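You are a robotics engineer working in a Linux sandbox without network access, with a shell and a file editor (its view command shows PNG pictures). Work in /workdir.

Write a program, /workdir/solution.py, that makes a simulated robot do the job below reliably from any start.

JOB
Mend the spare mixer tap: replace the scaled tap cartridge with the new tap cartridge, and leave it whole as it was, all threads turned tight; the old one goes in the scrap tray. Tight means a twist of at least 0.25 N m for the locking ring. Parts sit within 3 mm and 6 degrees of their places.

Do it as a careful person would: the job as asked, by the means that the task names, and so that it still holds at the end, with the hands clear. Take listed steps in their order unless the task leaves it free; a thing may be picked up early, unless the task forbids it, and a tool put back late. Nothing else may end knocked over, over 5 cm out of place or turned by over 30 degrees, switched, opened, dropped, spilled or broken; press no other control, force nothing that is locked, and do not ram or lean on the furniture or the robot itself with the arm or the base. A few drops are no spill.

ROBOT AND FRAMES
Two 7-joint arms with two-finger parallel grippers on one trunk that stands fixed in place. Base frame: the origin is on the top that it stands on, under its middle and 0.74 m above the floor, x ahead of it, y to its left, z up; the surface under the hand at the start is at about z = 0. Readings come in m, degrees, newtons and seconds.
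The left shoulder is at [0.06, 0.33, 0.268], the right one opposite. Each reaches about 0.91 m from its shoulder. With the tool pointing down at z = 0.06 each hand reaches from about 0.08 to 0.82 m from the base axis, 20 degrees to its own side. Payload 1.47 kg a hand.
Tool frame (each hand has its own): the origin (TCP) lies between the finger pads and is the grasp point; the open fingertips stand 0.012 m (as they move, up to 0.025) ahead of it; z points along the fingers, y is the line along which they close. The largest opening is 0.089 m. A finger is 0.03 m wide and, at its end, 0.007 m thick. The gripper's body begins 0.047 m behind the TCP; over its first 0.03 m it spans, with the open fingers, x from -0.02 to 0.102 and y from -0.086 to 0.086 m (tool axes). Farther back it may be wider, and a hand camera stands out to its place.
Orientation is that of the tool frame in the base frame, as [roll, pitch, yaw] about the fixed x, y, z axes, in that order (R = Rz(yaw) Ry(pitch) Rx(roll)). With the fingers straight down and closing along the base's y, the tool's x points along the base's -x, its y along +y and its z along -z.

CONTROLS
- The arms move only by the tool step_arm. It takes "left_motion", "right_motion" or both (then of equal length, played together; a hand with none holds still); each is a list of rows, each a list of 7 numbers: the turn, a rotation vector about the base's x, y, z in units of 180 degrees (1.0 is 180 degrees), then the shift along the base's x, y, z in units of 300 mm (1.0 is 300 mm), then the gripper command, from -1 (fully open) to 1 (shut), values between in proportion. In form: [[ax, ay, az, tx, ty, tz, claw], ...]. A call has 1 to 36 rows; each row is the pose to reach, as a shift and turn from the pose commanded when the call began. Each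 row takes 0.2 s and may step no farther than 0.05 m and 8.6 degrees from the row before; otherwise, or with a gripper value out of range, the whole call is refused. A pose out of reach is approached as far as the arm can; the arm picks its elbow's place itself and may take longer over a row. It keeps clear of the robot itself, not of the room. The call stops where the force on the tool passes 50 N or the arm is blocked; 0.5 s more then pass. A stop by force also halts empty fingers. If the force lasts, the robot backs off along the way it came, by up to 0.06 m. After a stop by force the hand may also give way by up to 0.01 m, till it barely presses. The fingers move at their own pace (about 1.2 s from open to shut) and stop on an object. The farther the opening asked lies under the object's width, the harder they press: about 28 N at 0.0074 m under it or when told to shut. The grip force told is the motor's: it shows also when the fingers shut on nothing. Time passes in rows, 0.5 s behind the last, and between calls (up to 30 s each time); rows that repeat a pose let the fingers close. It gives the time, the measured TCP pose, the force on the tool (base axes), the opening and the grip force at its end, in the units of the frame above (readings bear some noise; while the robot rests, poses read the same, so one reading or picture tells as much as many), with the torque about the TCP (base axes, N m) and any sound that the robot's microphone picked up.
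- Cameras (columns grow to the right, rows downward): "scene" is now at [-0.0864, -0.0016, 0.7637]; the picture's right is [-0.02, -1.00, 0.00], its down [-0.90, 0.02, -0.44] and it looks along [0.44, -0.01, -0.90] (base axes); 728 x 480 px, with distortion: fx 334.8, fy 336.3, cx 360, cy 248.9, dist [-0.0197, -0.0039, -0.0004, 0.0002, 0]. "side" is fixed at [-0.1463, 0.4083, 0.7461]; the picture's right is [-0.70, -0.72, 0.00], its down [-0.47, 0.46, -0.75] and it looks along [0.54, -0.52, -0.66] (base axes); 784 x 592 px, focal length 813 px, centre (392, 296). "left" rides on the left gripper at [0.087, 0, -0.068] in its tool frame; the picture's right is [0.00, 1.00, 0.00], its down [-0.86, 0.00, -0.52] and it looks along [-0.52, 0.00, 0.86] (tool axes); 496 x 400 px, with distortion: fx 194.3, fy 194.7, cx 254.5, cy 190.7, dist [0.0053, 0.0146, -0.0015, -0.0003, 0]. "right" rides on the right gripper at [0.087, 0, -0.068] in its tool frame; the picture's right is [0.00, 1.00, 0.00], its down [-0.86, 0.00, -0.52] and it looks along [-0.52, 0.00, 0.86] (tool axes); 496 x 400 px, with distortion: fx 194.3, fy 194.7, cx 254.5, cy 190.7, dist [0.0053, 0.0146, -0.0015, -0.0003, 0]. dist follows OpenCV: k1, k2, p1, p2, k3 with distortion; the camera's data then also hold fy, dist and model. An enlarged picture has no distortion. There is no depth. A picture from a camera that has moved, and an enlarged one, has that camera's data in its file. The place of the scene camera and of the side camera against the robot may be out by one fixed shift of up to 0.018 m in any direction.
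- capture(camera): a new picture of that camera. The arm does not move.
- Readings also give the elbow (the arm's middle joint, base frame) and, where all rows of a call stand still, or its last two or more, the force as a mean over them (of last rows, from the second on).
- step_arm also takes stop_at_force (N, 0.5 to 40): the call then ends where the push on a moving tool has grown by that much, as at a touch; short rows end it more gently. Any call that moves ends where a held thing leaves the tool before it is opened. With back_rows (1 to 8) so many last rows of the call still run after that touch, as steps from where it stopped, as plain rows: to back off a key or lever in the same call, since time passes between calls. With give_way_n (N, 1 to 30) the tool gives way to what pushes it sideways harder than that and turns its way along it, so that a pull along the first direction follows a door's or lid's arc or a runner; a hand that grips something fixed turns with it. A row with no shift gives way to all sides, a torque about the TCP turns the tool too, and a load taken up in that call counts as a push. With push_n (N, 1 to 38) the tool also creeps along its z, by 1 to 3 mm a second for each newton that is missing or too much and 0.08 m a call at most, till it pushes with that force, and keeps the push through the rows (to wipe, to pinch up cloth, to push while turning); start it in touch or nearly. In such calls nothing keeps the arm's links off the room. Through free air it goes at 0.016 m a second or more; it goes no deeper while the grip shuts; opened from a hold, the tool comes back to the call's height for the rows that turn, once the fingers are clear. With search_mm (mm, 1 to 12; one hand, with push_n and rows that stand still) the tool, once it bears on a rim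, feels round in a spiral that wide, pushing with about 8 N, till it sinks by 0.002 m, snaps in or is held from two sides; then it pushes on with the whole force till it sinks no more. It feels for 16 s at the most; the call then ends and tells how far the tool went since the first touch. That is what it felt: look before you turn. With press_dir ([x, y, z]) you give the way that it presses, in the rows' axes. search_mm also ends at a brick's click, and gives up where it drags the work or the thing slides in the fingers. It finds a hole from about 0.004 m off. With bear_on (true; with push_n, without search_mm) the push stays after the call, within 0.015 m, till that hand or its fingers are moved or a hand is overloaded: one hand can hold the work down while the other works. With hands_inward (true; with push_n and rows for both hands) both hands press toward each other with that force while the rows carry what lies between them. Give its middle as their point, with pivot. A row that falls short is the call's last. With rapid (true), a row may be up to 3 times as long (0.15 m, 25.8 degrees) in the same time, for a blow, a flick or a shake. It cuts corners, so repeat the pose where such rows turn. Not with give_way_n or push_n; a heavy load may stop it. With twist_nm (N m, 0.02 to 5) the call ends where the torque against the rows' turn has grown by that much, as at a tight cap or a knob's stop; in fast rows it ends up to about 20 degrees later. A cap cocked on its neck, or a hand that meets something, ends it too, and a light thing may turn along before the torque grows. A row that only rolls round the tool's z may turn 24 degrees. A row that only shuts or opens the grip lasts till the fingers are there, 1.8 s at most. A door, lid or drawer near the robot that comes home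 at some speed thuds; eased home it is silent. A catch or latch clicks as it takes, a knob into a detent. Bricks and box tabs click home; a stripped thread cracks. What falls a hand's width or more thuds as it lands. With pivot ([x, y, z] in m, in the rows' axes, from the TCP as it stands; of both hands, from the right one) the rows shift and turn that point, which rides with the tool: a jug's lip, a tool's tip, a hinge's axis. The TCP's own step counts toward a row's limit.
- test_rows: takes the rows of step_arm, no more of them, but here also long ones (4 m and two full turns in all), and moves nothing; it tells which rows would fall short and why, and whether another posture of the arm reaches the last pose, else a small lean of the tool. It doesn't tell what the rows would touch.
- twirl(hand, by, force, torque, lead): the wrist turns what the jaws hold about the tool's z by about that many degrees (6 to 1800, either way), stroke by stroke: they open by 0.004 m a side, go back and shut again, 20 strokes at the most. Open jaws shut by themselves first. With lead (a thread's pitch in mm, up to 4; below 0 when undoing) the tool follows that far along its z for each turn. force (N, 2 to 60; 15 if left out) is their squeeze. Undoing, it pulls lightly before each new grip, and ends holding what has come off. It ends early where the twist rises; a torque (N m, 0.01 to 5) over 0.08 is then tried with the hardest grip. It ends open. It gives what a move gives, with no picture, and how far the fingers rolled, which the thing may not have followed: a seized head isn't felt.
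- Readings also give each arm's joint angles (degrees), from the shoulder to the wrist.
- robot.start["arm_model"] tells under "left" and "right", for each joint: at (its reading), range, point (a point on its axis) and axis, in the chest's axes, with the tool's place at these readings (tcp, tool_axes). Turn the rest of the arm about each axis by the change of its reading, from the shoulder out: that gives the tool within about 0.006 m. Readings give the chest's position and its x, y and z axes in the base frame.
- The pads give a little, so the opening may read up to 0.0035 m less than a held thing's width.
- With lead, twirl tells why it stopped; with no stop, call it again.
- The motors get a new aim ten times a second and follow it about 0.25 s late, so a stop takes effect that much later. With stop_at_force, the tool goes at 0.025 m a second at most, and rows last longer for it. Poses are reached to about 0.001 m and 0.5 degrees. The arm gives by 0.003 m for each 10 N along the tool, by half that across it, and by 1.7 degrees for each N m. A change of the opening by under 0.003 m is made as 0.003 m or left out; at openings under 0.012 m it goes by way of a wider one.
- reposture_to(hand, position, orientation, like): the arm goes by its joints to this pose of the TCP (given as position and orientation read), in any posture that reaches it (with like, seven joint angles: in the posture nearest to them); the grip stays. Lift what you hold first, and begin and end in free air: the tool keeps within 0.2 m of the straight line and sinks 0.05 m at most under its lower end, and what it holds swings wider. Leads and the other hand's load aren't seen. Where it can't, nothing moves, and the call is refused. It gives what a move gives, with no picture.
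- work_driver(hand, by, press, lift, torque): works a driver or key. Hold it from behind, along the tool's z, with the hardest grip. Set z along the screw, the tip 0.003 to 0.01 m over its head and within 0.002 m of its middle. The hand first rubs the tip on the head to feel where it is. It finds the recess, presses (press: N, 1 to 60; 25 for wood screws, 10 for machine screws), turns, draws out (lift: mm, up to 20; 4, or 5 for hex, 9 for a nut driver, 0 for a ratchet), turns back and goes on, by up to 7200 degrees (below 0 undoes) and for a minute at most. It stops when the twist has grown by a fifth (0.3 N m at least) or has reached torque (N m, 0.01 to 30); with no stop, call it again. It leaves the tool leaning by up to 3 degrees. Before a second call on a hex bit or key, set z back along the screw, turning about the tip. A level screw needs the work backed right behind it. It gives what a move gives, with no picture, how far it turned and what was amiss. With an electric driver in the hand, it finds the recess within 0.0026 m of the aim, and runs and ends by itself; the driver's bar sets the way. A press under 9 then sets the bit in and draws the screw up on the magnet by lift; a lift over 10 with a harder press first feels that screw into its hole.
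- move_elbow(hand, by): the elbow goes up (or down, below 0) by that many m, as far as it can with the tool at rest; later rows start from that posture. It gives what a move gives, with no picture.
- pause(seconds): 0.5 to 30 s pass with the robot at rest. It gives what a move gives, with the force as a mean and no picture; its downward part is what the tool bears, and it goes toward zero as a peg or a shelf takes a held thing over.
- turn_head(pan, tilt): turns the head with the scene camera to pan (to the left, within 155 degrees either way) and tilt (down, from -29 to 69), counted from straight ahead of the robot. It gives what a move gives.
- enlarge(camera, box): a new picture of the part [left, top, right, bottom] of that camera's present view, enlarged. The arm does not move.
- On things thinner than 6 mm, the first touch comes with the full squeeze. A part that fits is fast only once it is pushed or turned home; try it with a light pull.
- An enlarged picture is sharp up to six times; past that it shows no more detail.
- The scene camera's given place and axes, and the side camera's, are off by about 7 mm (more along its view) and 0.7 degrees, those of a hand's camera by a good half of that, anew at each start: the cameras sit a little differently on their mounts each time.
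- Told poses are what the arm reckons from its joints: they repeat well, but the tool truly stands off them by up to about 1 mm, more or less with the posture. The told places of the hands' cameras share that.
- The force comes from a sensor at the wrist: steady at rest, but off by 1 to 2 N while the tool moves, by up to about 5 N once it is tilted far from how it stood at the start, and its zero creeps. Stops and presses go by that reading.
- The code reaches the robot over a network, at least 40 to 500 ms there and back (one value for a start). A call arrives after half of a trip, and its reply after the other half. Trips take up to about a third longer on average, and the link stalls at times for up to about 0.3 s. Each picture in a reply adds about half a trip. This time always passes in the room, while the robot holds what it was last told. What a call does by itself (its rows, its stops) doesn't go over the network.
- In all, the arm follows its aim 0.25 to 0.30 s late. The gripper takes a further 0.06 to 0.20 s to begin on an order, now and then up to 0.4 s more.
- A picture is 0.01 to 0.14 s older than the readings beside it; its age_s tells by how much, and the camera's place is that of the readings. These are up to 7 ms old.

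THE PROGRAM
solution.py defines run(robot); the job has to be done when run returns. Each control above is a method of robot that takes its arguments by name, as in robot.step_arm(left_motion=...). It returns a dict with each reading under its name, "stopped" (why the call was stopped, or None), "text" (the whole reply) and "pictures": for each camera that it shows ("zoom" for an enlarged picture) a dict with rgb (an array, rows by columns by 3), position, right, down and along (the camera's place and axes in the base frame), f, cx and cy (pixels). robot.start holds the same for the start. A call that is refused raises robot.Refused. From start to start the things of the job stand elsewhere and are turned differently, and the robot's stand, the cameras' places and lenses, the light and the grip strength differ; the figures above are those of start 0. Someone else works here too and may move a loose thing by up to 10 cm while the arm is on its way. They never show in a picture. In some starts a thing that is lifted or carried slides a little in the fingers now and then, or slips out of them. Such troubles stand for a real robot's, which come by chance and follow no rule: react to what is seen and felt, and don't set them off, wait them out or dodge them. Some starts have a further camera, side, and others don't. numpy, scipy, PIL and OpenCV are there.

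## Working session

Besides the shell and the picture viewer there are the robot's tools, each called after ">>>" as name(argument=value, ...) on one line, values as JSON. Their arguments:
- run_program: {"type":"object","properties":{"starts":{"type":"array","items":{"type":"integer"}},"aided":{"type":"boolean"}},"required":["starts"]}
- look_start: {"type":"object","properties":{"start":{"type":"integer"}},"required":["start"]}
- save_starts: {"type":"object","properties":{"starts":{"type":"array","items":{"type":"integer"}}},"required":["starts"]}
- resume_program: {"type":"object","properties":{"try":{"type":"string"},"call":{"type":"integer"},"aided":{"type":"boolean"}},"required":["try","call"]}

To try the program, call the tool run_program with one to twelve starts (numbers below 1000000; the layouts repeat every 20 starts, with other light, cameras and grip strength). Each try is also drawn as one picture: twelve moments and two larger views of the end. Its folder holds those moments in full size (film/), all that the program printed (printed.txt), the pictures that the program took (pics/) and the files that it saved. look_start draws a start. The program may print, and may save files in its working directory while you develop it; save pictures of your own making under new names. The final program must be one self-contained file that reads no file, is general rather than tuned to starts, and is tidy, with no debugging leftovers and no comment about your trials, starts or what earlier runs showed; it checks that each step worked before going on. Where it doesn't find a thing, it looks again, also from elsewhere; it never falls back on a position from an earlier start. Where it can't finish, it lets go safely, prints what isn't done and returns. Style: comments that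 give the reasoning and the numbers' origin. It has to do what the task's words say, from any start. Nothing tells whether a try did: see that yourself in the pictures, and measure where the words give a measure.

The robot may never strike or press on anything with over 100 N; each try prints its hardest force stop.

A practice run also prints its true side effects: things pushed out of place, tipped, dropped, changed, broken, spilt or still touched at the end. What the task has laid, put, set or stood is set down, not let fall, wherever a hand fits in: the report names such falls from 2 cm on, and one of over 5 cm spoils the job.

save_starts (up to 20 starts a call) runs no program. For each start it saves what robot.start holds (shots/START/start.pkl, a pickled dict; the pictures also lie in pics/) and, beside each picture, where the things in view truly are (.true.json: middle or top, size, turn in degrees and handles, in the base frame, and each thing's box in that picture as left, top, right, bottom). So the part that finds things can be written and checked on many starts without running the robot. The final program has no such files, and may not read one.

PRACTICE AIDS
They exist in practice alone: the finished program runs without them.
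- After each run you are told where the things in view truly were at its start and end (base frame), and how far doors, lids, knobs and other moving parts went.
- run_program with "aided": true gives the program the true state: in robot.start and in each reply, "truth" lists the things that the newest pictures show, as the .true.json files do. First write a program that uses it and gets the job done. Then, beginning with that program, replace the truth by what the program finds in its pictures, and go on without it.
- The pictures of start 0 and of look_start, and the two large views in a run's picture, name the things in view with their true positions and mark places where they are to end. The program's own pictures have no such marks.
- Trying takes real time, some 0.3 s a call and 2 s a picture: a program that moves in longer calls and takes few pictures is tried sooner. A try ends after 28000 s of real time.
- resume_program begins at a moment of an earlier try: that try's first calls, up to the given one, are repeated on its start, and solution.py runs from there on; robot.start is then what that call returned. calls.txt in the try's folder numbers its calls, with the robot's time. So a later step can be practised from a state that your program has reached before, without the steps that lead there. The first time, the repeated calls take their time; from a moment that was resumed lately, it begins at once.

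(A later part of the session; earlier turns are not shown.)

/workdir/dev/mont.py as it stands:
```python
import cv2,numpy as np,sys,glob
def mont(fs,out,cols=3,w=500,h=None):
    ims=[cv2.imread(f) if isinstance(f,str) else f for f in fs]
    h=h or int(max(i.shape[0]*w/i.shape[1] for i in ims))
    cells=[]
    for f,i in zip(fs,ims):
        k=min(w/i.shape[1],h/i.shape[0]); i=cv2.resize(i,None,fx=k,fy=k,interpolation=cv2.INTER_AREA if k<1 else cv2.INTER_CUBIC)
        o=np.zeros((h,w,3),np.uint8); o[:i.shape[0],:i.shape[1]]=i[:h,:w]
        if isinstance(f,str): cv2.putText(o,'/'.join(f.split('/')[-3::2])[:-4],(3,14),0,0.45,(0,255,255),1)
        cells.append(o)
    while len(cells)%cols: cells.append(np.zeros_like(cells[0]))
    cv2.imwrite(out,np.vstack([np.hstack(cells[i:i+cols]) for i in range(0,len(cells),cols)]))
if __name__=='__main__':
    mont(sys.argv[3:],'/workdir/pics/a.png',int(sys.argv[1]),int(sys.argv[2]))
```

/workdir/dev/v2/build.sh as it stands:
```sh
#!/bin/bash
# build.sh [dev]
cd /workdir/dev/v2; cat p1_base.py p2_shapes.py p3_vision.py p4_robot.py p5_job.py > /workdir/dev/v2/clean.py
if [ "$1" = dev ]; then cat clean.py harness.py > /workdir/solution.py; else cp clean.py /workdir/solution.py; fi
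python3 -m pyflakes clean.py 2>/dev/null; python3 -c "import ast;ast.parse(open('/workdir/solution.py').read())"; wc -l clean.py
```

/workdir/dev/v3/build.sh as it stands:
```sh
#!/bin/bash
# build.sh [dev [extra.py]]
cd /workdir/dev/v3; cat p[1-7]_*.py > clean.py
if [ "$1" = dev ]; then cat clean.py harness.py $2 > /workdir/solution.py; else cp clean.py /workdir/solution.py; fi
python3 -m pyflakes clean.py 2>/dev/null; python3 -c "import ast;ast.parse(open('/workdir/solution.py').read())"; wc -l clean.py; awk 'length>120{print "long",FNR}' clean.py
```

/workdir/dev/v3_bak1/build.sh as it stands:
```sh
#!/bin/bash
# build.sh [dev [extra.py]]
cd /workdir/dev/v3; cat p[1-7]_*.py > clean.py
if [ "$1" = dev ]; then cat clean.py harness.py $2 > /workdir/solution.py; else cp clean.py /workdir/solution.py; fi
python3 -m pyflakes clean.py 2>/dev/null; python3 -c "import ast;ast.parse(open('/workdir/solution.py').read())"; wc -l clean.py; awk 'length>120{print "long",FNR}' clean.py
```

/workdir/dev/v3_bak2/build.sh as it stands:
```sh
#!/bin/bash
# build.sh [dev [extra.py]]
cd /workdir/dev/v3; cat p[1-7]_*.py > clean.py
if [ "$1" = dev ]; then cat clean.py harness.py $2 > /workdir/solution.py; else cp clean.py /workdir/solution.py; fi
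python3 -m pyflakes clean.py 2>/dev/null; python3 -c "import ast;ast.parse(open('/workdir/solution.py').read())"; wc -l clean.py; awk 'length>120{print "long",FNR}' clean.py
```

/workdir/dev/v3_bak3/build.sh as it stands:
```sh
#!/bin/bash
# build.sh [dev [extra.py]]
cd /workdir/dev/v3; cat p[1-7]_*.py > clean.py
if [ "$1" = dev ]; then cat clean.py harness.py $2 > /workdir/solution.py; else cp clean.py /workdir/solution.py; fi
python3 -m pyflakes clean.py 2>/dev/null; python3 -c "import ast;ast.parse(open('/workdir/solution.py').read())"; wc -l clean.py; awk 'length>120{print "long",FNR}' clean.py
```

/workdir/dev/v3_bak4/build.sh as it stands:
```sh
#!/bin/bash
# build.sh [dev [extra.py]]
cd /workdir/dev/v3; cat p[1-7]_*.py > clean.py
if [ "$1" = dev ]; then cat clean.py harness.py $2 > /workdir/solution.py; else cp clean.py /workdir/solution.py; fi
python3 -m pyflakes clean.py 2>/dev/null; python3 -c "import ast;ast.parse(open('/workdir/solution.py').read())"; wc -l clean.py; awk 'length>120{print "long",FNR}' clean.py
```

>>> run_program(starts=[64,65,66,67,68,69,70,71,72,73,74,75])

```text
start 64: the program ran to its end; ended at 1004 s after 507 calls; force stops 0; side effects: none; picture: runs/042_start64/film.png
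truly, at the start (base frame, m): spare mixer tap middle [0.315, -0.009, 0.074], turned -84.0 degrees; new tap cartridge middle [0.322, 0.209, 0.042], turned -80.0 degrees; dome cover middle [0.312, 0.021, 0.148], turned -84.0 degrees; tap handle middle [0.316, -0.012, 0.182], turned -84.0 degrees; scrap tray top [0.258, -0.226, 0.004], turned -88.0 degrees; leaflet middle [0.515, 0.049, 0.133], turned -85.0 degrees; parts tray middle [0.259, 0.254, 0.006], turned -80.0 degrees; scrap tray middle [0.258, -0.226, 0.006], turned -88.0 degrees
truly, at the end (base frame, m): spare mixer tap middle [0.316, -0.009, 0.074], turned -83.0 degrees; new tap cartridge middle [0.312, 0.021, 0.15], turned -102.0 degrees; locking ring middle [0.312, 0.021, 0.146], turned -87.0 degrees; dome cover middle [0.312, 0.021, 0.148], turned -97.0 degrees; tap handle middle [0.316, -0.012, 0.182], turned -83.0 degrees; scaled tap cartridge middle [0.26, -0.224, 0.042], turned -179.0 degrees; scrap tray top [0.258, -0.226, 0.004], turned -88.0 degrees; parts tray middle [0.259, 0.254, 0.006], turned -80.0 degrees; scrap tray middle [0.258, -0.226, 0.006], turned -88.0 degrees
The tap has its new cartridge and is whole again; the old one is in the scrap tray.

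start 65: the program ran to its end; ended at 802 s after 461 calls; force stops 0; side effects: none; picture: runs/042_start65/film.png
truly, at the start (base frame, m): spare mixer tap middle [0.261, 0.042, 0.074], turned -96.0 degrees; new tap cartridge middle [0.377, 0.239, 0.042], turned -77.0 degrees; dome cover middle [0.264, 0.072, 0.148], turned -96.0 degrees; tap handle middle [0.261, 0.039, 0.182], turned -96.0 degrees; scrap tray top [0.309, -0.177, 0.004], turned -94.0 degrees; leaflet middle [0.568, 0.146, 0.133], turned -87.0 degrees; scrap tray middle [0.309, -0.177, 0.006], turned -94.0 degrees; parts tray middle [0.311, 0.281, 0.006], turned -77.0 degrees
truly, at the end (base frame, m): spare mixer tap middle [0.262, 0.043, 0.074], turned -95.0 degrees; new tap cartridge middle [0.264, 0.073, 0.15], turned -113.0 degrees; locking ring middle [0.265, 0.073, 0.146], turned -96.0 degrees; dome cover middle [0.265, 0.073, 0.148], turned 161.0 degrees; tap handle middle [0.262, 0.039, 0.182], turned -95.0 degrees; scaled tap cartridge middle [0.31, -0.175, 0.042], turned -179.0 degrees; scrap tray top [0.309, -0.177, 0.004], turned -94.0 degrees; parts tray middle [0.311, 0.281, 0.006], turned -77.0 degrees; scrap tray middle [0.309, -0.177, 0.006], turned -94.0 degrees
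The tap has its new cartridge and is whole again; the old one is in the scrap tray.

start 66: the program ran to its end; ended at 807 s after 465 calls; force stops 0; side effects: none; picture: runs/042_start66/film.png
truly, at the start (base frame, m): spare mixer tap middle [0.406, 0.09, 0.074], turned -92.0 degrees; new tap cartridge middle [0.39, 0.26, 0.042], turned -92.0 degrees; dome cover middle [0.407, 0.12, 0.148], turned -92.0 degrees; tap handle middle [0.406, 0.086, 0.182], turned -92.0 degrees; scrap tray top [0.33, -0.172, 0.004], turned -111.0 degrees; leaflet middle [0.597, 0.145, 0.133], turned -89.0 degrees; parts tray middle [0.337, 0.316, 0.006], turned -92.0 degrees
truly, at the end (base frame, m): spare mixer tap middle [0.406, 0.09, 0.074], turned -91.0 degrees; new tap cartridge middle [0.407, 0.12, 0.15], turned -108.0 degrees; dome cover middle [0.407, 0.12, 0.148], turned -166.0 degrees; tap handle middle [0.405, 0.087, 0.182], turned -92.0 degrees; scaled tap cartridge middle [0.331, -0.171, 0.042], turned -180.0 degrees; scrap tray top [0.33, -0.172, 0.004], turned -111.0 degrees; parts tray middle [0.337, 0.316, 0.006], turned -92.0 degrees
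The tap has its new cartridge and is whole again; the old one is in the scrap tray.

start 67: the program ran to its end; ended at 832 s after 482 calls; force stops 0; side effects: none; picture: runs/042_start67/film.png
truly, at the start (base frame, m): spare mixer tap middle [0.298, -0.06, 0.074], turned -96.0 degrees; new tap cartridge middle [0.383, 0.115, 0.042], turned -91.0 degrees; dome cover middle [0.301, -0.03, 0.148], turned -96.0 degrees; tap handle middle [0.298, -0.064, 0.182], turned -96.0 degrees; scrap tray top [0.344, -0.321, 0.004], turned -109.0 degrees; parts tray middle [0.329, 0.171, 0.006], turned -91.0 degrees; leaflet middle [0.598, 0.001, 0.133], turned -86.0 degrees; scrap tray middle [0.344, -0.321, 0.006], turned -109.0 degrees
truly, at the end (base frame, m): spare mixer tap middle [0.298, -0.06, 0.074], turned -96.0 degrees; new tap cartridge middle [0.301, -0.03, 0.15], turned -117.0 degrees; dome cover middle [0.301, -0.03, 0.148], turned 158.0 degrees; tap handle middle [0.3, -0.064, 0.182], turned -92.0 degrees; scaled tap cartridge middle [0.335, -0.258, 0.042], turned -57.0 degrees; scrap tray top [0.344, -0.321, 0.004], turned -109.0 degrees; scrap tray middle [0.344, -0.321, 0.006], turned -109.0 degrees
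The tap has its new cartridge and is whole again; the old one is in the scrap tray.

start 68: the program ran to its end; ended at 946 s after 483 calls; force stops 0; side effects: none; picture: runs/042_start68/film.png
truly, at the start (base frame, m): spare mixer tap middle [0.263, 0.054, 0.074], turned -77.0 degrees; new tap cartridge middle [0.388, 0.231, 0.042], turned -88.0 degrees; dome cover middle [0.256, 0.083, 0.148], turned -77.0 degrees; tap handle middle [0.264, 0.051, 0.182], turned -77.0 degrees; scrap tray top [0.358, -0.222, 0.004], turned -95.0 degrees; scrap tray middle [0.358, -0.222, 0.006], turned -95.0 degrees; leaflet middle [0.613, 0.121, 0.133], turned -94.0 degrees
truly, at the end (base frame, m): spare mixer tap middle [0.263, 0.054, 0.074], turned -77.0 degrees; new tap cartridge middle [0.256, 0.083, 0.15], turned -125.0 degrees; locking ring middle [0.256, 0.084, 0.146], turned -80.0 degrees; dome cover middle [0.256, 0.084, 0.148], turned -82.0 degrees; tap handle middle [0.265, 0.051, 0.182], turned -75.0 degrees; scaled tap cartridge middle [0.358, -0.22, 0.042], turned -149.0 degrees; scrap tray top [0.358, -0.222, 0.004], turned -95.0 degrees; parts tray middle [0.331, 0.284, 0.006], turned -88.0 degrees; scrap tray middle [0.358, -0.222, 0.006], turned -95.0 degrees
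The tap has its new cartridge and is whole again; the old one is in the scrap tray.

start 69: the program ran to its end; ended at 1097 s after 512 calls; force stops 0; side effects: none; picture: runs/042_start69/film.png
truly, at the start (base frame, m): spare mixer tap middle [0.305, 0.041, 0.074], turned -76.0 degrees; new tap cartridge middle [0.382, 0.269, 0.042], turned -80.0 degrees; dome cover middle [0.298, 0.071, 0.148], turned -76.0 degrees; tap handle middle [0.306, 0.038, 0.182], turned -76.0 degrees; scrap tray top [0.292, -0.204, 0.004], turned -85.0 degrees; leaflet middle [0.563, -0.002, 0.133], turned -93.0 degrees; scrap tray middle [0.292, -0.204, 0.006], turned -85.0 degrees; parts tray middle [0.318, 0.314, 0.006], turned -80.0 degrees
truly, at the end (base frame, m): spare mixer tap middle [0.306, 0.042, 0.074], turned -76.0 degrees; new tap cartridge middle [0.299, 0.07, 0.15], turned -115.0 degrees; dome cover middle [0.299, 0.071, 0.148], turned -2.0 degrees; tap handle middle [0.498, 0.317, 0.016], turned 61.0 degrees; scaled tap cartridge middle [0.291, -0.2, 0.042], turned -150.0 degrees; scrap tray top [0.292, -0.204, 0.004], turned -85.0 degrees; parts tray middle [0.318, 0.314, 0.006], turned -80.0 degrees; scrap tray middle [0.292, -0.204, 0.006], turned -85.0 degrees
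Stopped: the tap handle lay where no hand could grip it. Not done: fit the tap handle.

start 70: the program ran to its end; ended at 786 s after 494 calls; force stops 0; side effects: none; picture: runs/042_start70/film.png
truly, at the start (base frame, m): spare mixer tap middle [0.351, -0.065, 0.074], turned -90.0 degrees; new tap cartridge middle [0.328, 0.123, 0.042], turned -97.0 degrees; dome cover middle [0.351, -0.035, 0.148], turned -90.0 degrees; tap handle middle [0.351, -0.069, 0.182], turned -90.0 degrees; scrap tray top [0.296, -0.281, 0.004], turned -96.0 degrees; leaflet middle [0.539, -0.126, 0.133], turned -89.0 degrees; parts tray middle [0.28, 0.184, 0.006], turned -97.0 degrees; scrap tray middle [0.296, -0.281, 0.006], turned -96.0 degrees
truly, at the end (base frame, m): spare mixer tap middle [0.352, -0.065, 0.074], turned -90.0 degrees; new tap cartridge middle [0.351, -0.035, 0.15], turned -104.0 degrees; dome cover middle [0.351, -0.035, 0.148], turned 142.0 degrees; tap handle middle [0.352, -0.069, 0.182], turned -89.0 degrees; scaled tap cartridge middle [0.301, -0.25, 0.042], turned -90.0 degrees; scrap tray top [0.296, -0.281, 0.004], turned -96.0 degrees; scrap tray middle [0.296, -0.281, 0.006], turned -96.0 degrees; parts tray middle [0.28, 0.184, 0.006], turned -97.0 degrees
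The tap has its new cartridge and is whole again; the old one is in the scrap tray.

start 71: the program ran to its end; ended at 965 s after 505 calls; force stops 0; side effects: none; picture: runs/042_start71/film.png
truly, at the start (base frame, m): spare mixer tap middle [0.168, 0.056, 0.074], turned -107.0 degrees; new tap cartridge middle [0.333, 0.225, 0.042], turned -93.0 degrees; dome cover middle [0.177, 0.085, 0.148], turned -107.0 degrees; tap handle middle [0.167, 0.053, 0.182], turned -107.0 degrees; scrap tray top [0.28, -0.212, 0.004], turned -99.0 degrees; leaflet middle [0.549, -0.033, 0.133], turned -82.0 degrees; parts tray middle [0.281, 0.283, 0.006], turned -93.0 degrees
truly, at the end (base frame, m): spare mixer tap middle [0.169, 0.056, 0.074], turned -107.0 degrees; new tap cartridge middle [0.177, 0.084, 0.15], turned -143.0 degrees; dome cover middle [0.177, 0.084, 0.148], turned -51.0 degrees; tap handle middle [0.168, 0.052, 0.182], turned -107.0 degrees; scaled tap cartridge middle [0.281, -0.211, 0.042], turned -95.0 degrees; scrap tray top [0.28, -0.212, 0.004], turned -99.0 degrees; parts tray middle [0.281, 0.283, 0.006], turned -93.0 degrees; scrap tray middle [0.28, -0.212, 0.006], turned -99.0 degrees
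The tap has its new cartridge and is whole again; the old one is in the scrap tray.

start 72: the program ran to its end; ended at 866 s after 493 calls; force stops 0; side effects: none; picture: runs/042_start72/film.png
truly, at the start (base frame, m): spare mixer tap middle [0.173, 0.06, 0.074], turned -97.0 degrees; new tap cartridge middle [0.357, 0.219, 0.042], turned -89.0 degrees; dome cover middle [0.177, 0.09, 0.148], turned -97.0 degrees; tap handle middle [0.173, 0.057, 0.182], turned -97.0 degrees; scrap tray top [0.278, -0.205, 0.004], turned -88.0 degrees; parts tray middle [0.301, 0.273, 0.006], turned -89.0 degrees; leaflet middle [0.544, 0.043, 0.133], turned -82.0 degrees
truly, at the end (base frame, m): spare mixer tap middle [0.174, 0.06, 0.074], turned -97.0 degrees; new tap cartridge middle [0.178, 0.089, 0.15], turned -123.0 degrees; locking ring middle [0.178, 0.09, 0.146], turned -173.0 degrees; dome cover middle [0.178, 0.09, 0.148], turned 173.0 degrees; tap handle middle [0.173, 0.056, 0.182], turned -98.0 degrees; scaled tap cartridge middle [0.279, -0.203, 0.042], turned -180.0 degrees; scrap tray top [0.278, -0.205, 0.004], turned -88.0 degrees; parts tray middle [0.301, 0.273, 0.006], turned -89.0 degrees; scrap tray middle [0.278, -0.205, 0.006], turned -88.0 degrees
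The tap has its new cartridge and is whole again; the old one is in the scrap tray.

start 73: the program ran to its end; ended at 775 s after 451 calls; force stops 0; side effects: none; picture: runs/042_start73/film.png
truly, at the start (base frame, m): spare mixer tap middle [0.234, 0.003, 0.074], turned -104.0 degrees; new tap cartridge middle [0.427, 0.195, 0.042], turned -96.0 degrees; dome cover middle [0.241, 0.032, 0.148], turned -104.0 degrees; tap handle middle [0.233, 0.0, 0.182], turned -104.0 degrees; scrap tray top [0.37, -0.26, 0.004], turned -88.0 degrees; parts tray middle [0.378, 0.255, 0.006], turned -96.0 degrees; leaflet middle [0.606, -0.1, 0.133], turned -96.0 degrees; scrap tray middle [0.37, -0.26, 0.006], turned -88.0 degrees
truly, at the end (base frame, m): spare mixer tap middle [0.234, 0.003, 0.074], turned -104.0 degrees; new tap cartridge middle [0.241, 0.033, 0.15], turned -139.0 degrees; locking ring middle [0.241, 0.033, 0.146], turned -115.0 degrees; dome cover middle [0.241, 0.033, 0.148], turned 115.0 degrees; tap handle middle [0.233, 0.0, 0.182], turned -104.0 degrees; scaled tap cartridge middle [0.37, -0.259, 0.042], turned -146.0 degrees; scrap tray top [0.37, -0.26, 0.004], turned -88.0 degrees; scrap tray middle [0.37, -0.26, 0.006], turned -88.0 degrees; parts tray middle [0.379, 0.255, 0.006], turned -96.0 degrees
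The tap has its new cartridge and is whole again; the old one is in the scrap tray.

start 74: the program ran to its end; ended at 902 s after 480 calls; force stops 0; side effects: none; picture: runs/042_start74/film.png
truly, at the start (base frame, m): spare mixer tap middle [0.335, -0.008, 0.074], turned -41.0 degrees; new tap cartridge middle [0.378, 0.184, 0.042], turned -97.0 degrees; dome cover middle [0.312, 0.012, 0.148], turned -41.0 degrees; tap handle middle [0.337, -0.01, 0.182], turned -41.0 degrees; scrap tray top [0.295, -0.245, 0.004], turned -91.0 degrees; leaflet middle [0.566, -0.036, 0.133], turned -92.0 degrees; parts tray middle [0.33, 0.245, 0.006], turned -97.0 degrees; scrap tray middle [0.295, -0.245, 0.006], turned -91.0 degrees
truly, at the end (base frame, m): spare mixer tap middle [0.335, -0.008, 0.074], turned -41.0 degrees; new tap cartridge middle [0.312, 0.012, 0.15], turned -118.0 degrees; dome cover middle [0.312, 0.012, 0.148], turned -65.0 degrees; tap handle middle [0.337, -0.01, 0.182], turned -41.0 degrees; scaled tap cartridge middle [0.296, -0.242, 0.042], turned -61.0 degrees; scrap tray top [0.295, -0.245, 0.004], turned -91.0 degrees; parts tray middle [0.33, 0.245, 0.006], turned -97.0 degrees; scrap tray middle [0.295, -0.245, 0.006], turned -91.0 degrees
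The tap has its new cartridge and is whole again; the old one is in the scrap tray.

start 75: the program ran to its end; ended at 863 s after 475 calls; force stops 0; side effects: none; picture: runs/042_start75/film.png
truly, at the start (base frame, m): spare mixer tap middle [0.192, 0.059, 0.074], turned -89.0 degrees; new tap cartridge middle [0.414, 0.246, 0.042], turned -84.0 degrees; dome cover middle [0.191, 0.089, 0.148], turned -89.0 degrees; tap handle middle [0.192, 0.055, 0.182], turned -89.0 degrees; scrap tray top [0.33, -0.183, 0.004], turned -93.0 degrees; leaflet middle [0.605, -0.009, 0.133], turned -84.0 degrees; parts tray middle [0.354, 0.295, 0.006], turned -84.0 degrees; scrap tray middle [0.33, -0.183, 0.006], turned -93.0 degrees
truly, at the end (base frame, m): spare mixer tap middle [0.191, 0.058, 0.074], turned -90.0 degrees; new tap cartridge middle [0.191, 0.088, 0.15], turned -131.0 degrees; dome cover middle [0.191, 0.088, 0.148], turned 118.0 degrees; tap handle middle [0.191, 0.055, 0.182], turned -90.0 degrees; scaled tap cartridge middle [0.33, -0.181, 0.042], turned -60.0 degrees; scrap tray top [0.33, -0.183, 0.004], turned -93.0 degrees; parts tray middle [0.354, 0.295, 0.006], turned -84.0 degrees; scrap tray middle [0.33, -0.183, 0.006], turned -93.0 degrees
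The tap has its new cartridge and is whole again; the old one is in the scrap tray.
```

View /workdir/runs/042_start69/film.png

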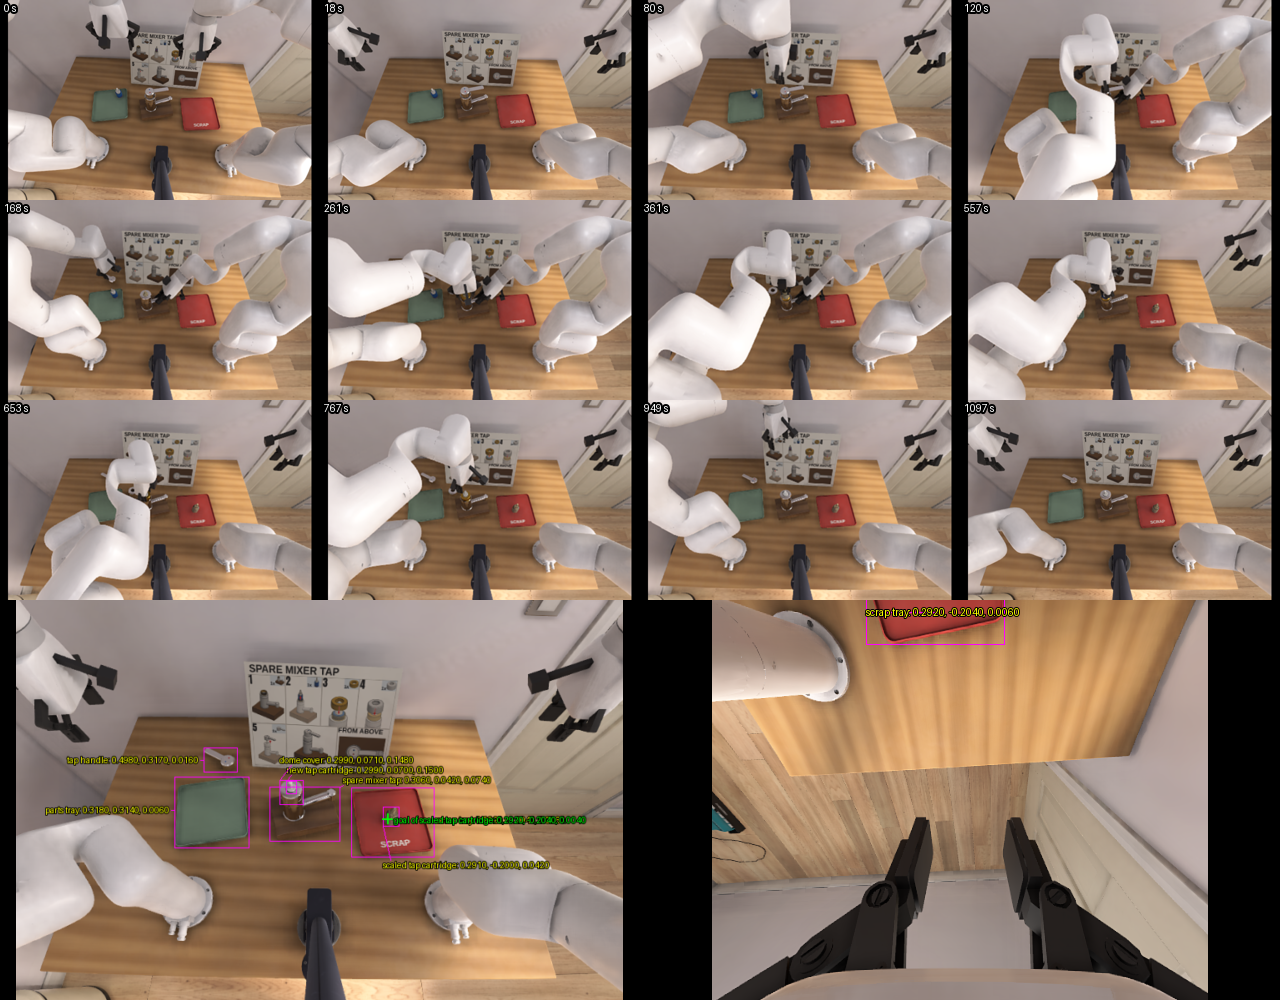

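```bash
cd /workdir/runs/042_start69; ls; ls pics | wc -l; cat printed.txt; cut -c1-200 calls.txt | sed -n '385,512p'
```

```text
calls.txt
film
film.png
pics
printed.txt
solution.py
158
Stopped: the tap handle lay where no hand could grip it. Not done: fit the tap handle.
385 761.8 s enlarge
386 767.1 s test_rows
387 772.1 s step_arm
388 774.5 s step_arm
389 774.9 s enlarge
390 778.7 s step_arm
391 780.8 s step_arm
392 784.7 s step_arm
393 785.0 s test_rows
394 788.2 s step_arm
395 789.5 s step_arm
396 789.9 s enlarge
397 792.0 s step_arm
398 792.3 s enlarge
399 793.9 s step_arm
400 795.2 s step_arm
401 796.4 s step_arm
402 799.8 s step_arm
403 801.2 s step_arm
404 802.6 s step_arm
405 804.1 s step_arm
406 805.5 s step_arm
407 806.9 s step_arm
408 808.4 s step_arm
409 809.8 s step_arm
410 811.3 s step_arm
411 812.7 s step_arm
412 814.2 s step_arm
413 815.6 s step_arm
414 817.1 s step_arm
415 818.5 s step_arm
416 820.0 s step_arm
417 821.4 s step_arm
418 822.8 s step_arm
419 824.2 s step_arm
420 825.8 s step_arm
421 827.3 s step_arm
422 828.7 s step_arm
423 830.1 s step_arm
424 831.8 s step_arm
425 833.6 s step_arm
426 835.4 s step_arm
427 836.6 s step_arm
428 839.6 s step_arm
429 841.0 s step_arm
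430 842.4 s step_arm
431 843.9 s step_arm
432 845.3 s step_arm
433 846.7 s step_arm
434 848.7 s step_arm
435 850.1 s step_arm
436 851.6 s step_arm
437 853.0 s step_arm
438 854.1 s step_arm
439 855.7 s step_arm
440 857.5 s step_arm
441 857.8 s enlarge
442 861.9 s test_rows
443 865.5 s step_arm
444 868.0 s step_arm
445 868.2 s enlarge
446 869.9 s step_arm
447 873.5 s step_arm
448 875.7 s step_arm
449 877.4 s step_arm
450 880.2 s pause
451 882.0 s step_arm
452 884.0 s step_arm
453 885.7 s step_arm
454 886.1 s test_rows
455 891.1 s step_arm
456 892.4 s step_arm
457 892.7 s capture
458 900.5 s enlarge
459 907.0 s step_arm
460 909.8 s step_arm
461 912.8 s pause
462 913.2 s test_rows
463 916.6 s step_arm
464 917.9 s step_arm
465 918.2 s capture
466 924.2 s enlarge
467 930.7 s test_rows
468 933.3 s step_arm
469 935.3 s step_arm
470 935.7 s enlarge
471 939.0 s pause
472 940.8 s step_arm
473 941.1 s test_rows
474 943.3 s step_arm
475 944.6 s step_arm
476 944.9 s capture
477 949.4 s enlarge
478 960.3 s step_arm
479 964.5 s step_arm
480 967.7 s pause
481 968.0 s test_rows
482 973.1 s step_arm
483 974.4 s step_arm
484 974.7 s capture
485 980.2 s enlarge
486 993.2 s step_arm
487 998.5 s step_arm
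488 1000.3 s move_elbow
489 1003.5 s pause
490 1003.9 s test_rows
491 1008.9 s step_arm
492 1010.2 s step_arm
493 1010.5 s capture
494 1015.5 s enlarge
495 1026.8 s step_arm
496 1031.8 s step_arm
497 1035.8 s pause
498 1036.3 s test_rows
499 1041.3 s step_arm
500 1042.6 s step_arm
501 1042.8 s capture
502 1046.9 s enlarge
503 1058.3 s step_arm
504 1063.3 s step_arm
505 1066.5 s pause
506 1067.0 s test_rows
507 1072.0 s step_arm
508 1073.2 s step_arm
509 1073.5 s capture
510 1079.0 s enlarge
511 1091.9 s step_arm
512 1097.0 s step_arm
```

```bash
cd /workdir/runs/042_start69; ls pics | grep png | tr '\n' ' '; cut -c1-200 calls.txt | sed -n '1,110p' | tr '\n' ';'; cat /workdir/dev/v3/harness.py; cat /workdir/dev/v3/tr.py; cat /workdir/dev/v3/replay.py
```

```text
000_left.png 000_right.png 000_scene.png 000_side.png 008_scene.png 009_zoom.png 010_scene.png 011_zoom.png 012_scene.png 013_zoom.png 014_scene.png 015_zoom.png 016_scene.png 017_zoom.png 019_scene.png 020_zoom.png 025_zoom.png 026_left.png 032_zoom.png 038_zoom.png 043_zoom.png 044_left.png 049_zoom.png 050_left.png 055_scene.png 064_zoom.png 074_zoom.png 093_zoom.png 101_zoom.png 104_zoom.png 110_zoom.png 124_zoom.png 131_zoom.png 134_zoom.png 141_zoom.png 182_zoom.png 187_zoom.png 191_zoom.png 196_zoom.png 233_left.png 234_zoom.png 240_zoom.png 243_zoom.png 248_left.png 253_zoom.png 265_left.png 266_zoom.png 271_zoom.png 283_left.png 284_zoom.png 288_zoom.png 297_zoom.png 299_zoom.png 343_zoom.png 347_zoom.png 358_zoom.png 360_zoom.png 377_zoom.png 431_zoom.png 436_zoom.png 443_zoom.png 445_zoom.png 490_zoom.png 494_zoom.png 506_left.png 507_zoom.png 515_left.png 516_zoom.png 520_zoom.png 526_left.png 527_zoom.png 535_left.png 536_zoom.png 545_left.png 546_zoom.png 553_left.png 554_zoom.png 562_left.png 563_zoom.png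 1 0.9 s step_arm;2 4.2 s step_arm;3 5.2 s step_arm;4 9.0 s step_arm;5 10.3 s turn_head;6 10.6 s capture;7 13.4 s enlarge;8 13.9 s capture;9 15.5 s enlarge;10 16.0 s capture;11 17.1 s enlarge;12 17.6 s capture;13 18.9 s enlarge;14 19.4 s capture;15 49.8 s enlarge;16 50.6 s capture;17 51.7 s enlarge;18 52.4 s test_rows;19 56.4 s step_arm;20 57.9 s step_arm;21 58.3 s enlarge;22 59.0 s capture;23 59.4 s test_rows;24 61.1 s step_arm;25 62.1 s step_arm;26 63.5 s step_arm;27 63.9 s enlarge;28 64.6 s test_rows;29 65.6 s step_arm;30 68.7 s step_arm;31 70.2 s step_arm;32 70.5 s enlarge;33 71.2 s test_rows;34 74.4 s step_arm;35 75.9 s step_arm;36 76.1 s enlarge;37 76.8 s capture;38 77.2 s test_rows;39 80.2 s step_arm;40 81.7 s step_arm;41 82.0 s enlarge;42 82.7 s capture;43 84.8 s step_arm;44 90.0 s step_arm;45 92.2 s move_elbow;46 92.5 s capture;47 93.2 s test_rows;48 96.4 s step_arm;49 99.7 s step_arm;50 104.6 s step_arm;51 104.9 s test_rows;52 107.2 s step_arm;53 107.6 s enlarge;54 110.2 s step_arm;55 113.1 s step_arm;56 114.3 s step_arm;57 116.0 s step_arm;58 116.4 s test_rows;59 118.8 s step_arm;60 120.0 s step_arm;61 120.4 s enlarge;62 123.1 s step_arm;63 126.6 s step_arm;64 127.8 s step_arm;65 129.0 s step_arm;66 130.3 s step_arm;67 132.4 s step_arm;68 133.8 s step_arm;69 135.3 s step_arm;70 136.8 s step_arm;71 138.3 s step_arm;72 139.7 s step_arm;73 141.1 s step_arm;74 142.6 s step_arm;75 144.1 s step_arm;76 145.7 s step_arm;77 145.9 s enlarge;78 148.8 s test_rows;79 152.7 s step_arm;80 156.5 s step_arm;81 159.6 s step_arm;82 162.8 s step_arm;83 163.1 s enlarge;84 165.1 s step_arm;85 166.9 s step_arm;86 167.2 s enlarge;87 167.9 s test_rows;88 170.4 s step_arm;89 173.7 s step_arm;90 174.9 s step_arm;91 175.2 s enlarge;92 177.1 s step_arm;93 178.4 s step_arm;94 182.1 s step_arm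;95 184.3 s step_arm;96 185.8 s step_arm;97 187.2 s step_arm;98 188.6 s step_arm;99 190.0 s step_arm;100 191.5 s step_arm;101 192.9 s step_arm;102 194.9 s step_arm;103 195.2 s enlarge;104 197.2 s test_rows;105 202.3 s step_arm;106 205.3 s step_arm;107 208.6 s step_arm;108 209.1 s enlarge;109 211.0 s step_arm;110 212.8 s step_arm;

# ======================= development harness (not part of the final program) =======================
import pickle as _pk, time as _tm, traceback as _tb
_LOG=open('log.txt','w'); _J=[]; _N=[0,0]; _TRUTH={}
def _log(*a): print(*a,file=_LOG,flush=True)
def _fmt(v):
    if isinstance(v,(Part,Arm)): return v.name
    if isinstance(v,Match): return f'<{_fmt(v.pose)} s={v.score:.2f}>'
    if isinstance(v,Grip): return f'<{_fmt(v.pose)} w={v.width*1000:.0f} use={v.use} c={v.cost:.2f}>'
    if isinstance(v,Pose): return f'({v.pos[0]*1000:.1f},{v.pos[1]*1000:.1f},{v.pos[2]*1000:.1f}|{v.yaw:.1f},{v.tilt:.1f})'
    if isinstance(v,(float,np.floating)): return f'{v:.4g}'
    if isinstance(v,np.ndarray): return str(np.round(v,3).tolist()) if v.size<4 else f'[{len(v)}]'
    if isinstance(v,(list,tuple)): return '['+','.join(_fmt(x) for x in v)+']' if len(v)<4 else f'[{len(v)}]'
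    if isinstance(v,(str,int,bool,type(None),np.bool_)): return str(v)
    return type(v).__name__
_D=[0]
def _state():
    s=_J[0].scene; nm={WALL:'WALL',POSTS:'POSTS',LEAFLET:'LEAFLET',PARTS_TRAY:'PARTS_TRAY',SCRAP_TRAY:'SCRAP_TRAY'}; pn={HANDLE:'HANDLE',DOME:'DOME',RING:'RING',OLD:'OLD',NEW:'NEW',None:None}
    T=lambda p:None if p is None else (p.rot,p.pos)
    return dict(tap=T(s.tap),fitted=[pn[p] for p in s.fitted],loose={pn[p]:T(q) for p,q in s.loose.items()},around={nm[p]:T(q) for p,q in s.around.items()},
        arms=[dict(pose=T(a.pose),gap=a.gap,asked=a.asked_gap,held=pn[a.held],in_hand=T(a.in_hand),grip=a.grip and (T(a.grip.pose),*a.grip[1:]),q=a.read('joint angles')) for a in s.arms],
        way_out=[T(p) for p in _J[0].way_out],fix=T(_J[0].scout.eyes.fix))
def _wrap(cls,name,after=None):
    f=getattr(cls,name)
    def g(self,*a,**k):
        _log('  '*_D[0]+f'{_N[0]} {self.name[0]+"." if isinstance(self,Arm) else ""}{name}({",".join(_fmt(x) for x in a)})'); _D[0]+=1
        if name in('regroup','pick_up','nudge','hand_over','set_down'): _pk.dump(dict(_state(),bench=_J[0].bench),open(f'state{_N[0]:04d}.pkl','wb'))
        try: r=f(self,*a,**k)
        except Exception as e:
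            if not getattr(e,'_seen',0): e._seen=1; _log('  '*_D[0]+f'!! {_N[0]} {type(e).__name__}: {e} | at {_fmt(_J[0].left.pose)} gap {_J[0].left.gap}')
            raise
        finally: _D[0]-=1
        t=(_fmt(r) if r is not None else '')+(' '+after(self,*a) if after else '')
        if t: _log('  '*_D[0]+'  -> '+t)
        return r
    setattr(cls,name,g)
for _n in 'look_round hold_tap let_tap_go grip_on_tap pick_up nudge set_down pull unscrew take_off scrap bring push start_thread screw tighten press put_on check_seated regroup wind_up hand_over fetch make_room'.split(): _wrap(Job,_n)
for _n in 'choose let_go get_clear close_on'.split(): _wrap(Arm,_n)
for _n in 'calibrate measure_on_tap measure_loose seek examine examine_tap'.split(): _wrap(Scout,_n)
for _n in ('find_tap','measure_tap','measure_spout'): _wrap(Scout,_n,lambda s,*a:_fmt(s.scene.tap))
_wrap(Scout,'measure_in_hand',lambda s,*a:_fmt(s.left.held_pose))
_wrap(Scout,'measure_tray',lambda s,*a:_fmt(s.scene.around[SCRAP_TRAY]))
_wrap(Scout,'find_part',lambda s,p,*a:f'FOUND {p.name} '+('fitted' if p in s.scene.fitted else _fmt(s.scene.loose[p])))
_wrap(Scout,'measure_surroundings',lambda s,*a:_fmt(s.eyes.head_shift*1000))
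_wrap(Eyes,'calibrate',lambda s,*a:_fmt(s.fix.pos*1000))
_call=Rig.call
def _c(self,control,**k):
    r=_call(self,control,**k); _N[0]+=1
    ex=[l[:150] for l in r['text'].split('\n') if not l.startswith(('left_','right_','time_s','chest','head','left joints','right joints')) and 'of its own' not in l and 'stops so far' not in l and l!='taken' and 'every row' not in l]
    for t in r.get('truth') or []:
        if 'centre' in t: _TRUTH[t['name']]=t
    if control in('step_arm','pause') and _J:
        h=_J[0].right if 'right_motion' in k else _J[0].left
        _log('  '*_D[0]+f'. {_N[0]} {h.name[0]} {_fmt(h.pose)} F={np.round(h.force,1).tolist()} T={h.twist:.2f} g={h.gap} t={r["time_s"]} q={[round(x) for x in h.read("joint angles")]}')
    if ex: _log('  '*_D[0]+f'# {_N[0]} {control} {ex}')
    return r
Rig.call=_c
_view=Eyes.view
def _v(self,name,picture,rgb,screens):
    v=_view(self,name,picture,rgb,screens); v.k=_N[0]; v.im=np.ascontiguousarray(rgb[:,:,::-1])
    cv2.imwrite(f'raw{v.k:04d}.png',v.im)
    _pk.dump(dict(name=name,f=v.f,centre=v.centre,camera=(v.camera.rot,v.camera.pos),tool=(self.hand.pose.rot,self.hand.pose.pos),gap=self.hand.gap,truth=dict(_TRUTH),state=_state()),open(f'raw{v.k:04d}.pkl','wb'))
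    return v
Eyes.view=_v
def _draw(v,shape,m,tag):
    _log('  '*_D[0]+f'~ v{v.k:04d} {tag}')
    if m.pose is not None:
        P,_,_=shape.outline(m.pose.inverse()(v.camera.pos)); ok=v.shows(m.pose(P))&~shape.hides(P,m.pose.inverse()(v.camera.pos)); v.im=v.im.copy()
        for q in v.pixels(m.pose(P[ok])): cv2.circle(v.im,(int(q[0]*16),int(q[1]*16)),12,(0,255,0),-1,cv2.LINE_AA,4)
    cv2.imwrite(f'v{v.k:04d}.jpg',v.im)
_search,_refine=View.search,View.refine; _IN=[0]
def _s(self,shape,*a,**k):
    _IN[0]+=1; t=_tm.process_time(); r=_search(self,shape,*a,**k); _IN[0]-=1
    sec=[m.score for m in r[1:] if length(m.pose.pos-r[0].pose.pos)>0.004]+[0]
    _draw(self,shape,r[0],f'search {_fmt(r[0])} 2nd {sec[0]:.2f} {_tm.process_time()-t:.1f}s'); return r
def _r(self,shape,*a,**k):
    r=_refine(self,shape,*a,**k)
    if not _IN[0]: _draw(self,shape,r,f'refine {_fmt(r)}')
    return r
View.search,View.refine=_s,_r
_init=Job.__init__
def _i(self,robot): _init(self,robot); _J.append(self)
Job.__init__=_i
_run=run
def run(robot):
    try: _run(robot)
    except Exception: _log(_tb.format_exc()); print(_tb.format_exc()[-700:])
    _log('END calls',_N[0],'cpu',_tm.process_time())

# ---- practice only: go on from a saved state of an earlier try
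def _run(robot):
    run,k,name,k0=open('/workdir/dev/v3/tr.txt').read().split(); G=globals(); part=G[name]; D=f'/workdir/runs/{run}/'
    robot.start["pictures"]={n:robot.capture(camera=n)["pictures"][n] for n in("scene","left")}
    job=Job(robot); sc=job.scene; P=lambda t:None if t is None else Pose(*t)
    def put(st):
        sc.tap=P(st['tap']); sc.fitted=[G[n] for n in st['fitted']]; sc.loose={G[n]:P(t) for n,t in st['loose'].items()}; sc.around={G[n]:P(t) for n,t in st['around'].items()}
    d=_pk.load(open(D+f'raw{int(k0):04d}.pkl','rb')); put(d['state']); im=cv2.imread(D+f'raw{int(k0):04d}.png')
    job.scout.first=View('scene',im[:,:,::-1],d['f'],d['centre'],Pose(*d['camera']),sc.things(*sc.arms))
    st=_pk.load(open(D+f'state{int(k):04d}.pkl','rb')); put(st)
    if "108" in run: sc.around[LEAFLET]=sc.around[LEAFLET].shifted(np.array([.018,.012,0])); job.scout.eyes.head_shift=np.array([.018,.012,0]); f=job.scout.first; f.camera=f.camera.shifted(np.array([.018,.012,0])); f.screens=[(a,b.shifted(np.array([.018,.012,0]))) for a,b in f.screens]
    job.bench=st['bench']; job.way_out=[P(p) for p in st['way_out']]; job.scout.eyes.fix=P(st['fix'])
    for a,d in zip(sc.arms,st['arms']):
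        a.asked_gap=d['asked']; a.held=G.get(d['held']); a.in_hand=P(d['in_hand']); a.grip=d['grip'] and Grip(P(d['grip'][0]),*d['grip'][1:])
    _log('DROP',part.name); first=[1]
    def recover(part):
        if first: first.pop(); raise Mishap('left the fingers')
        if part is OLD: return job.scrap(part)
        if part in job.scene.fitted: job.detach(part)
        job.fetch(part); job.set_aside(job.left)
    try: job.insist(recover,part); _log('RESULT ok',part.name); print('ok',part.name)
    except (Failed,robot.Refused) as e: _log('RESULT FAIL',part.name,e); print('FAIL',part.name,e)
    job.wind_up()
# replay.py run [run...] [-m methods] [-k first last]: redo the measurements of a run on its saved views
import re,sys
exec(open('/workdir/dev/v3/mock.py').read().split("if __name__")[0])
G=globals(); NAMES={p.name:p for p in (HANDLE,DOME,RING,OLD,NEW)}
TN={HANDLE:'tap handle',DOME:'dome cover',RING:'locking ring',OLD:'scaled tap cartridge',NEW:'new tap cartridge'}
def restore(st,bench=None):
    rb=Fake(); _J.clear(); job=rb.job=Job(rb); sc=job.scene
    sc.tap=P(st['tap']); sc.fitted=[G[n] for n in st['fitted']]; sc.loose={G[n]:P(t) for n,t in st['loose'].items()}; sc.around={G[n]:P(t) for n,t in st['around'].items()}
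    job.bench=st.get('bench'); job.way_out=[P(p) for p in st['way_out']]; job.scout.eyes.fix=P(st['fix'])
    for a,d in zip(sc.arms,st['arms']):
        rb.r[a.name+'_orientation']=Rotation.from_matrix(d['pose'][0]).as_euler('xyz',degrees=True).tolist(); rb.r[a.name+'_position']=list(d['pose'][1]); rb.r[a.name+'_finger_gap']=d['gap']; rb.r[a.name+'_joint angles']=d['q']
        a.asked_gap=d['asked']; a.held=G.get(d['held']); a.in_hand=P(d['in_hand']); a.grip=d['grip'] and Grip(P(d['grip'][0]),*d['grip'][1:])
    job.rig.readings=rb.r
    return job
def saved(run,k,screens):
    d=pickle.load(open(f'/workdir/runs/{run}/raw{k:04d}.pkl','rb')); im=cv2.imread(f'/workdir/runs/{run}/raw{k:04d}.png')
    v=View(d['name'],im[:,:,::-1],d['f'],d['centre'],Pose(*d['camera']),list(screens)); v.k=k; v.im=im; v.d=d; return v
_best=[None]; _dr=_draw
def _draw(v,shape,m,tag): _best[0]=m; _dr(v,shape,m,tag)
if __name__=='__main__':
    a=sys.argv[1:]; M='measure_tap measure_on_tap measure_loose measure_in_hand examine examine_tap measure_spout'.split(); K=(0,9999)
    if '-k' in a: i=a.index('-k'); K=(int(a[i+1]),int(a[i+2])); a=a[:i]+a[i+3:]
    if '-m' in a: i=a.index('-m'); M=a[i+1].split(','); a=a[:i]+a[i+2:]
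    for run in a:
        L=open(f'/workdir/runs/{run}/log.txt').read().split('\n')
        for i,l in enumerate(L):
            m=re.match(r'( *)(\d+) (\w+)\((.*)\)$',l)
            if not m or m[3] not in M or not K[0]<=int(m[2])<=K[1]: continue
            if m[3]=='measure_tap' and re.search('measure_on_tap|examine_tap',L[i-1]): continue
            sub=[]
            for x in L[i+1:]:
                if not x.startswith(m[1]+' '): break
                sub.append(x)
            vs=[x for x in sub if '~ v' in x]
            if not vs: continue
            k=int(re.search(r'~ v(\d+)',vs[0])[1]); old=re.findall(r'<(.*?)>',vs[-1])[0]
            d=pickle.load(open(f'/workdir/runs/{run}/raw{k:04d}.pkl','rb')); job=restore(d['state']); s=job.scout
            for n in list(vars(s)):
                if n.startswith('measure'): delattr(s,n)
            s.zoom=lambda point,size,*but: saved(run,k,s.screens(*but)); job.left.hover=lambda *a: True
            part=NAMES.get(m[4].split(',')[0]); args=[part] if part else []
            if m[3]=='examine': args.append(np.array(eval(m[4].split(',',1)[1])))
            t=time.time(); part=part or (job.left.held if m[3]=='measure_in_hand' else None)
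            try: r=getattr(s,m[3])(*args)
            except Mishap as e: r=None
            if isinstance(r,tuple) and not isinstance(r,Match): r=r[0]
            sc=r.score if isinstance(r,Match) else _best[0].score
            pose=r.pose if isinstance(r,Match) else r if isinstance(r,Pose) else None if part else job.scene.tap
            tr=d['truth'].get(TN.get(part)); err=''
            if tr and pose:
                c=np.array([33.5,0,15.5])*MM if part is HANDLE else UP*part.height/2
                err=f"err {np.round((pose(c)-tr['centre'])*1000,1).tolist()} tilt {pose.tilt-tr.get('tilt',0):.1f}"
            print(run[-7:],k,m[3],part.name if part else '',f'| old {old} | new {_fmt(pose)} s={sc:.2f} | {err} {time.time()-t:.1f}s',flush=True)
```

```bash
cd /workdir/runs/042_start69/pics; python3 /workdir/dev/mont.py 4 400 055_scene.png 093_zoom.png 101_zoom.png 104_zoom.png 494_zoom.png 506_left.png 507_zoom.png 516_zoom.png 520_zoom.png 526_left.png 527_zoom.png 536_zoom.png
```

```text
(no output)
```

View /workdir/pics/a.png

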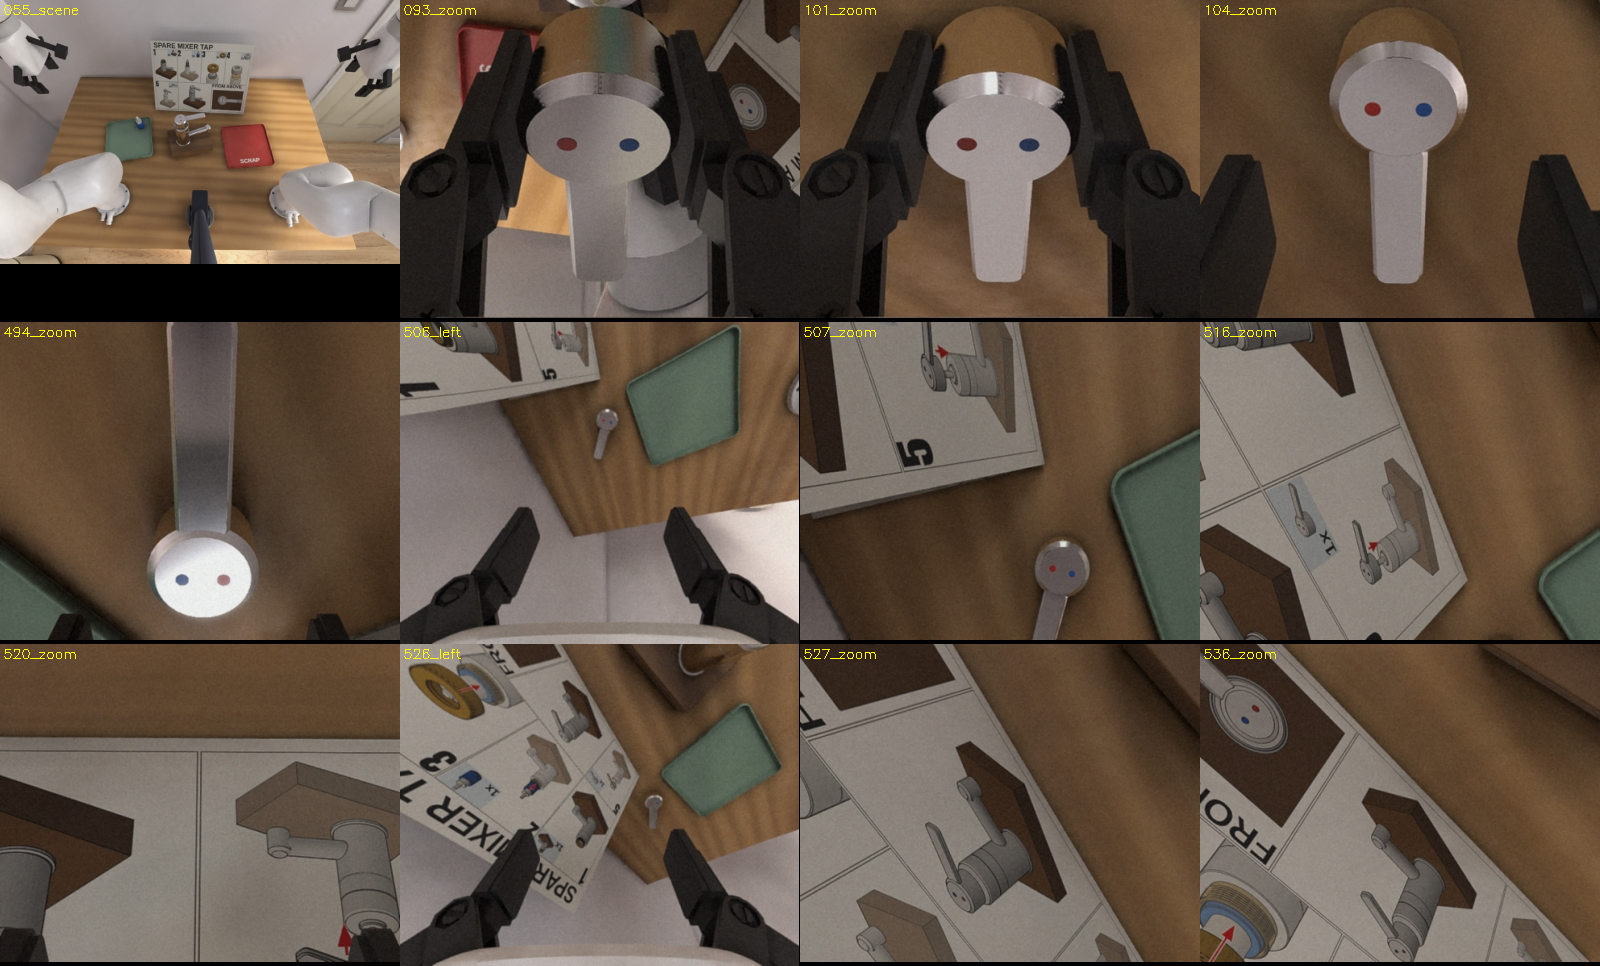

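```bash
cd /workdir/dev/v3; ./build.sh dev
```

```text
2093 clean.py
```

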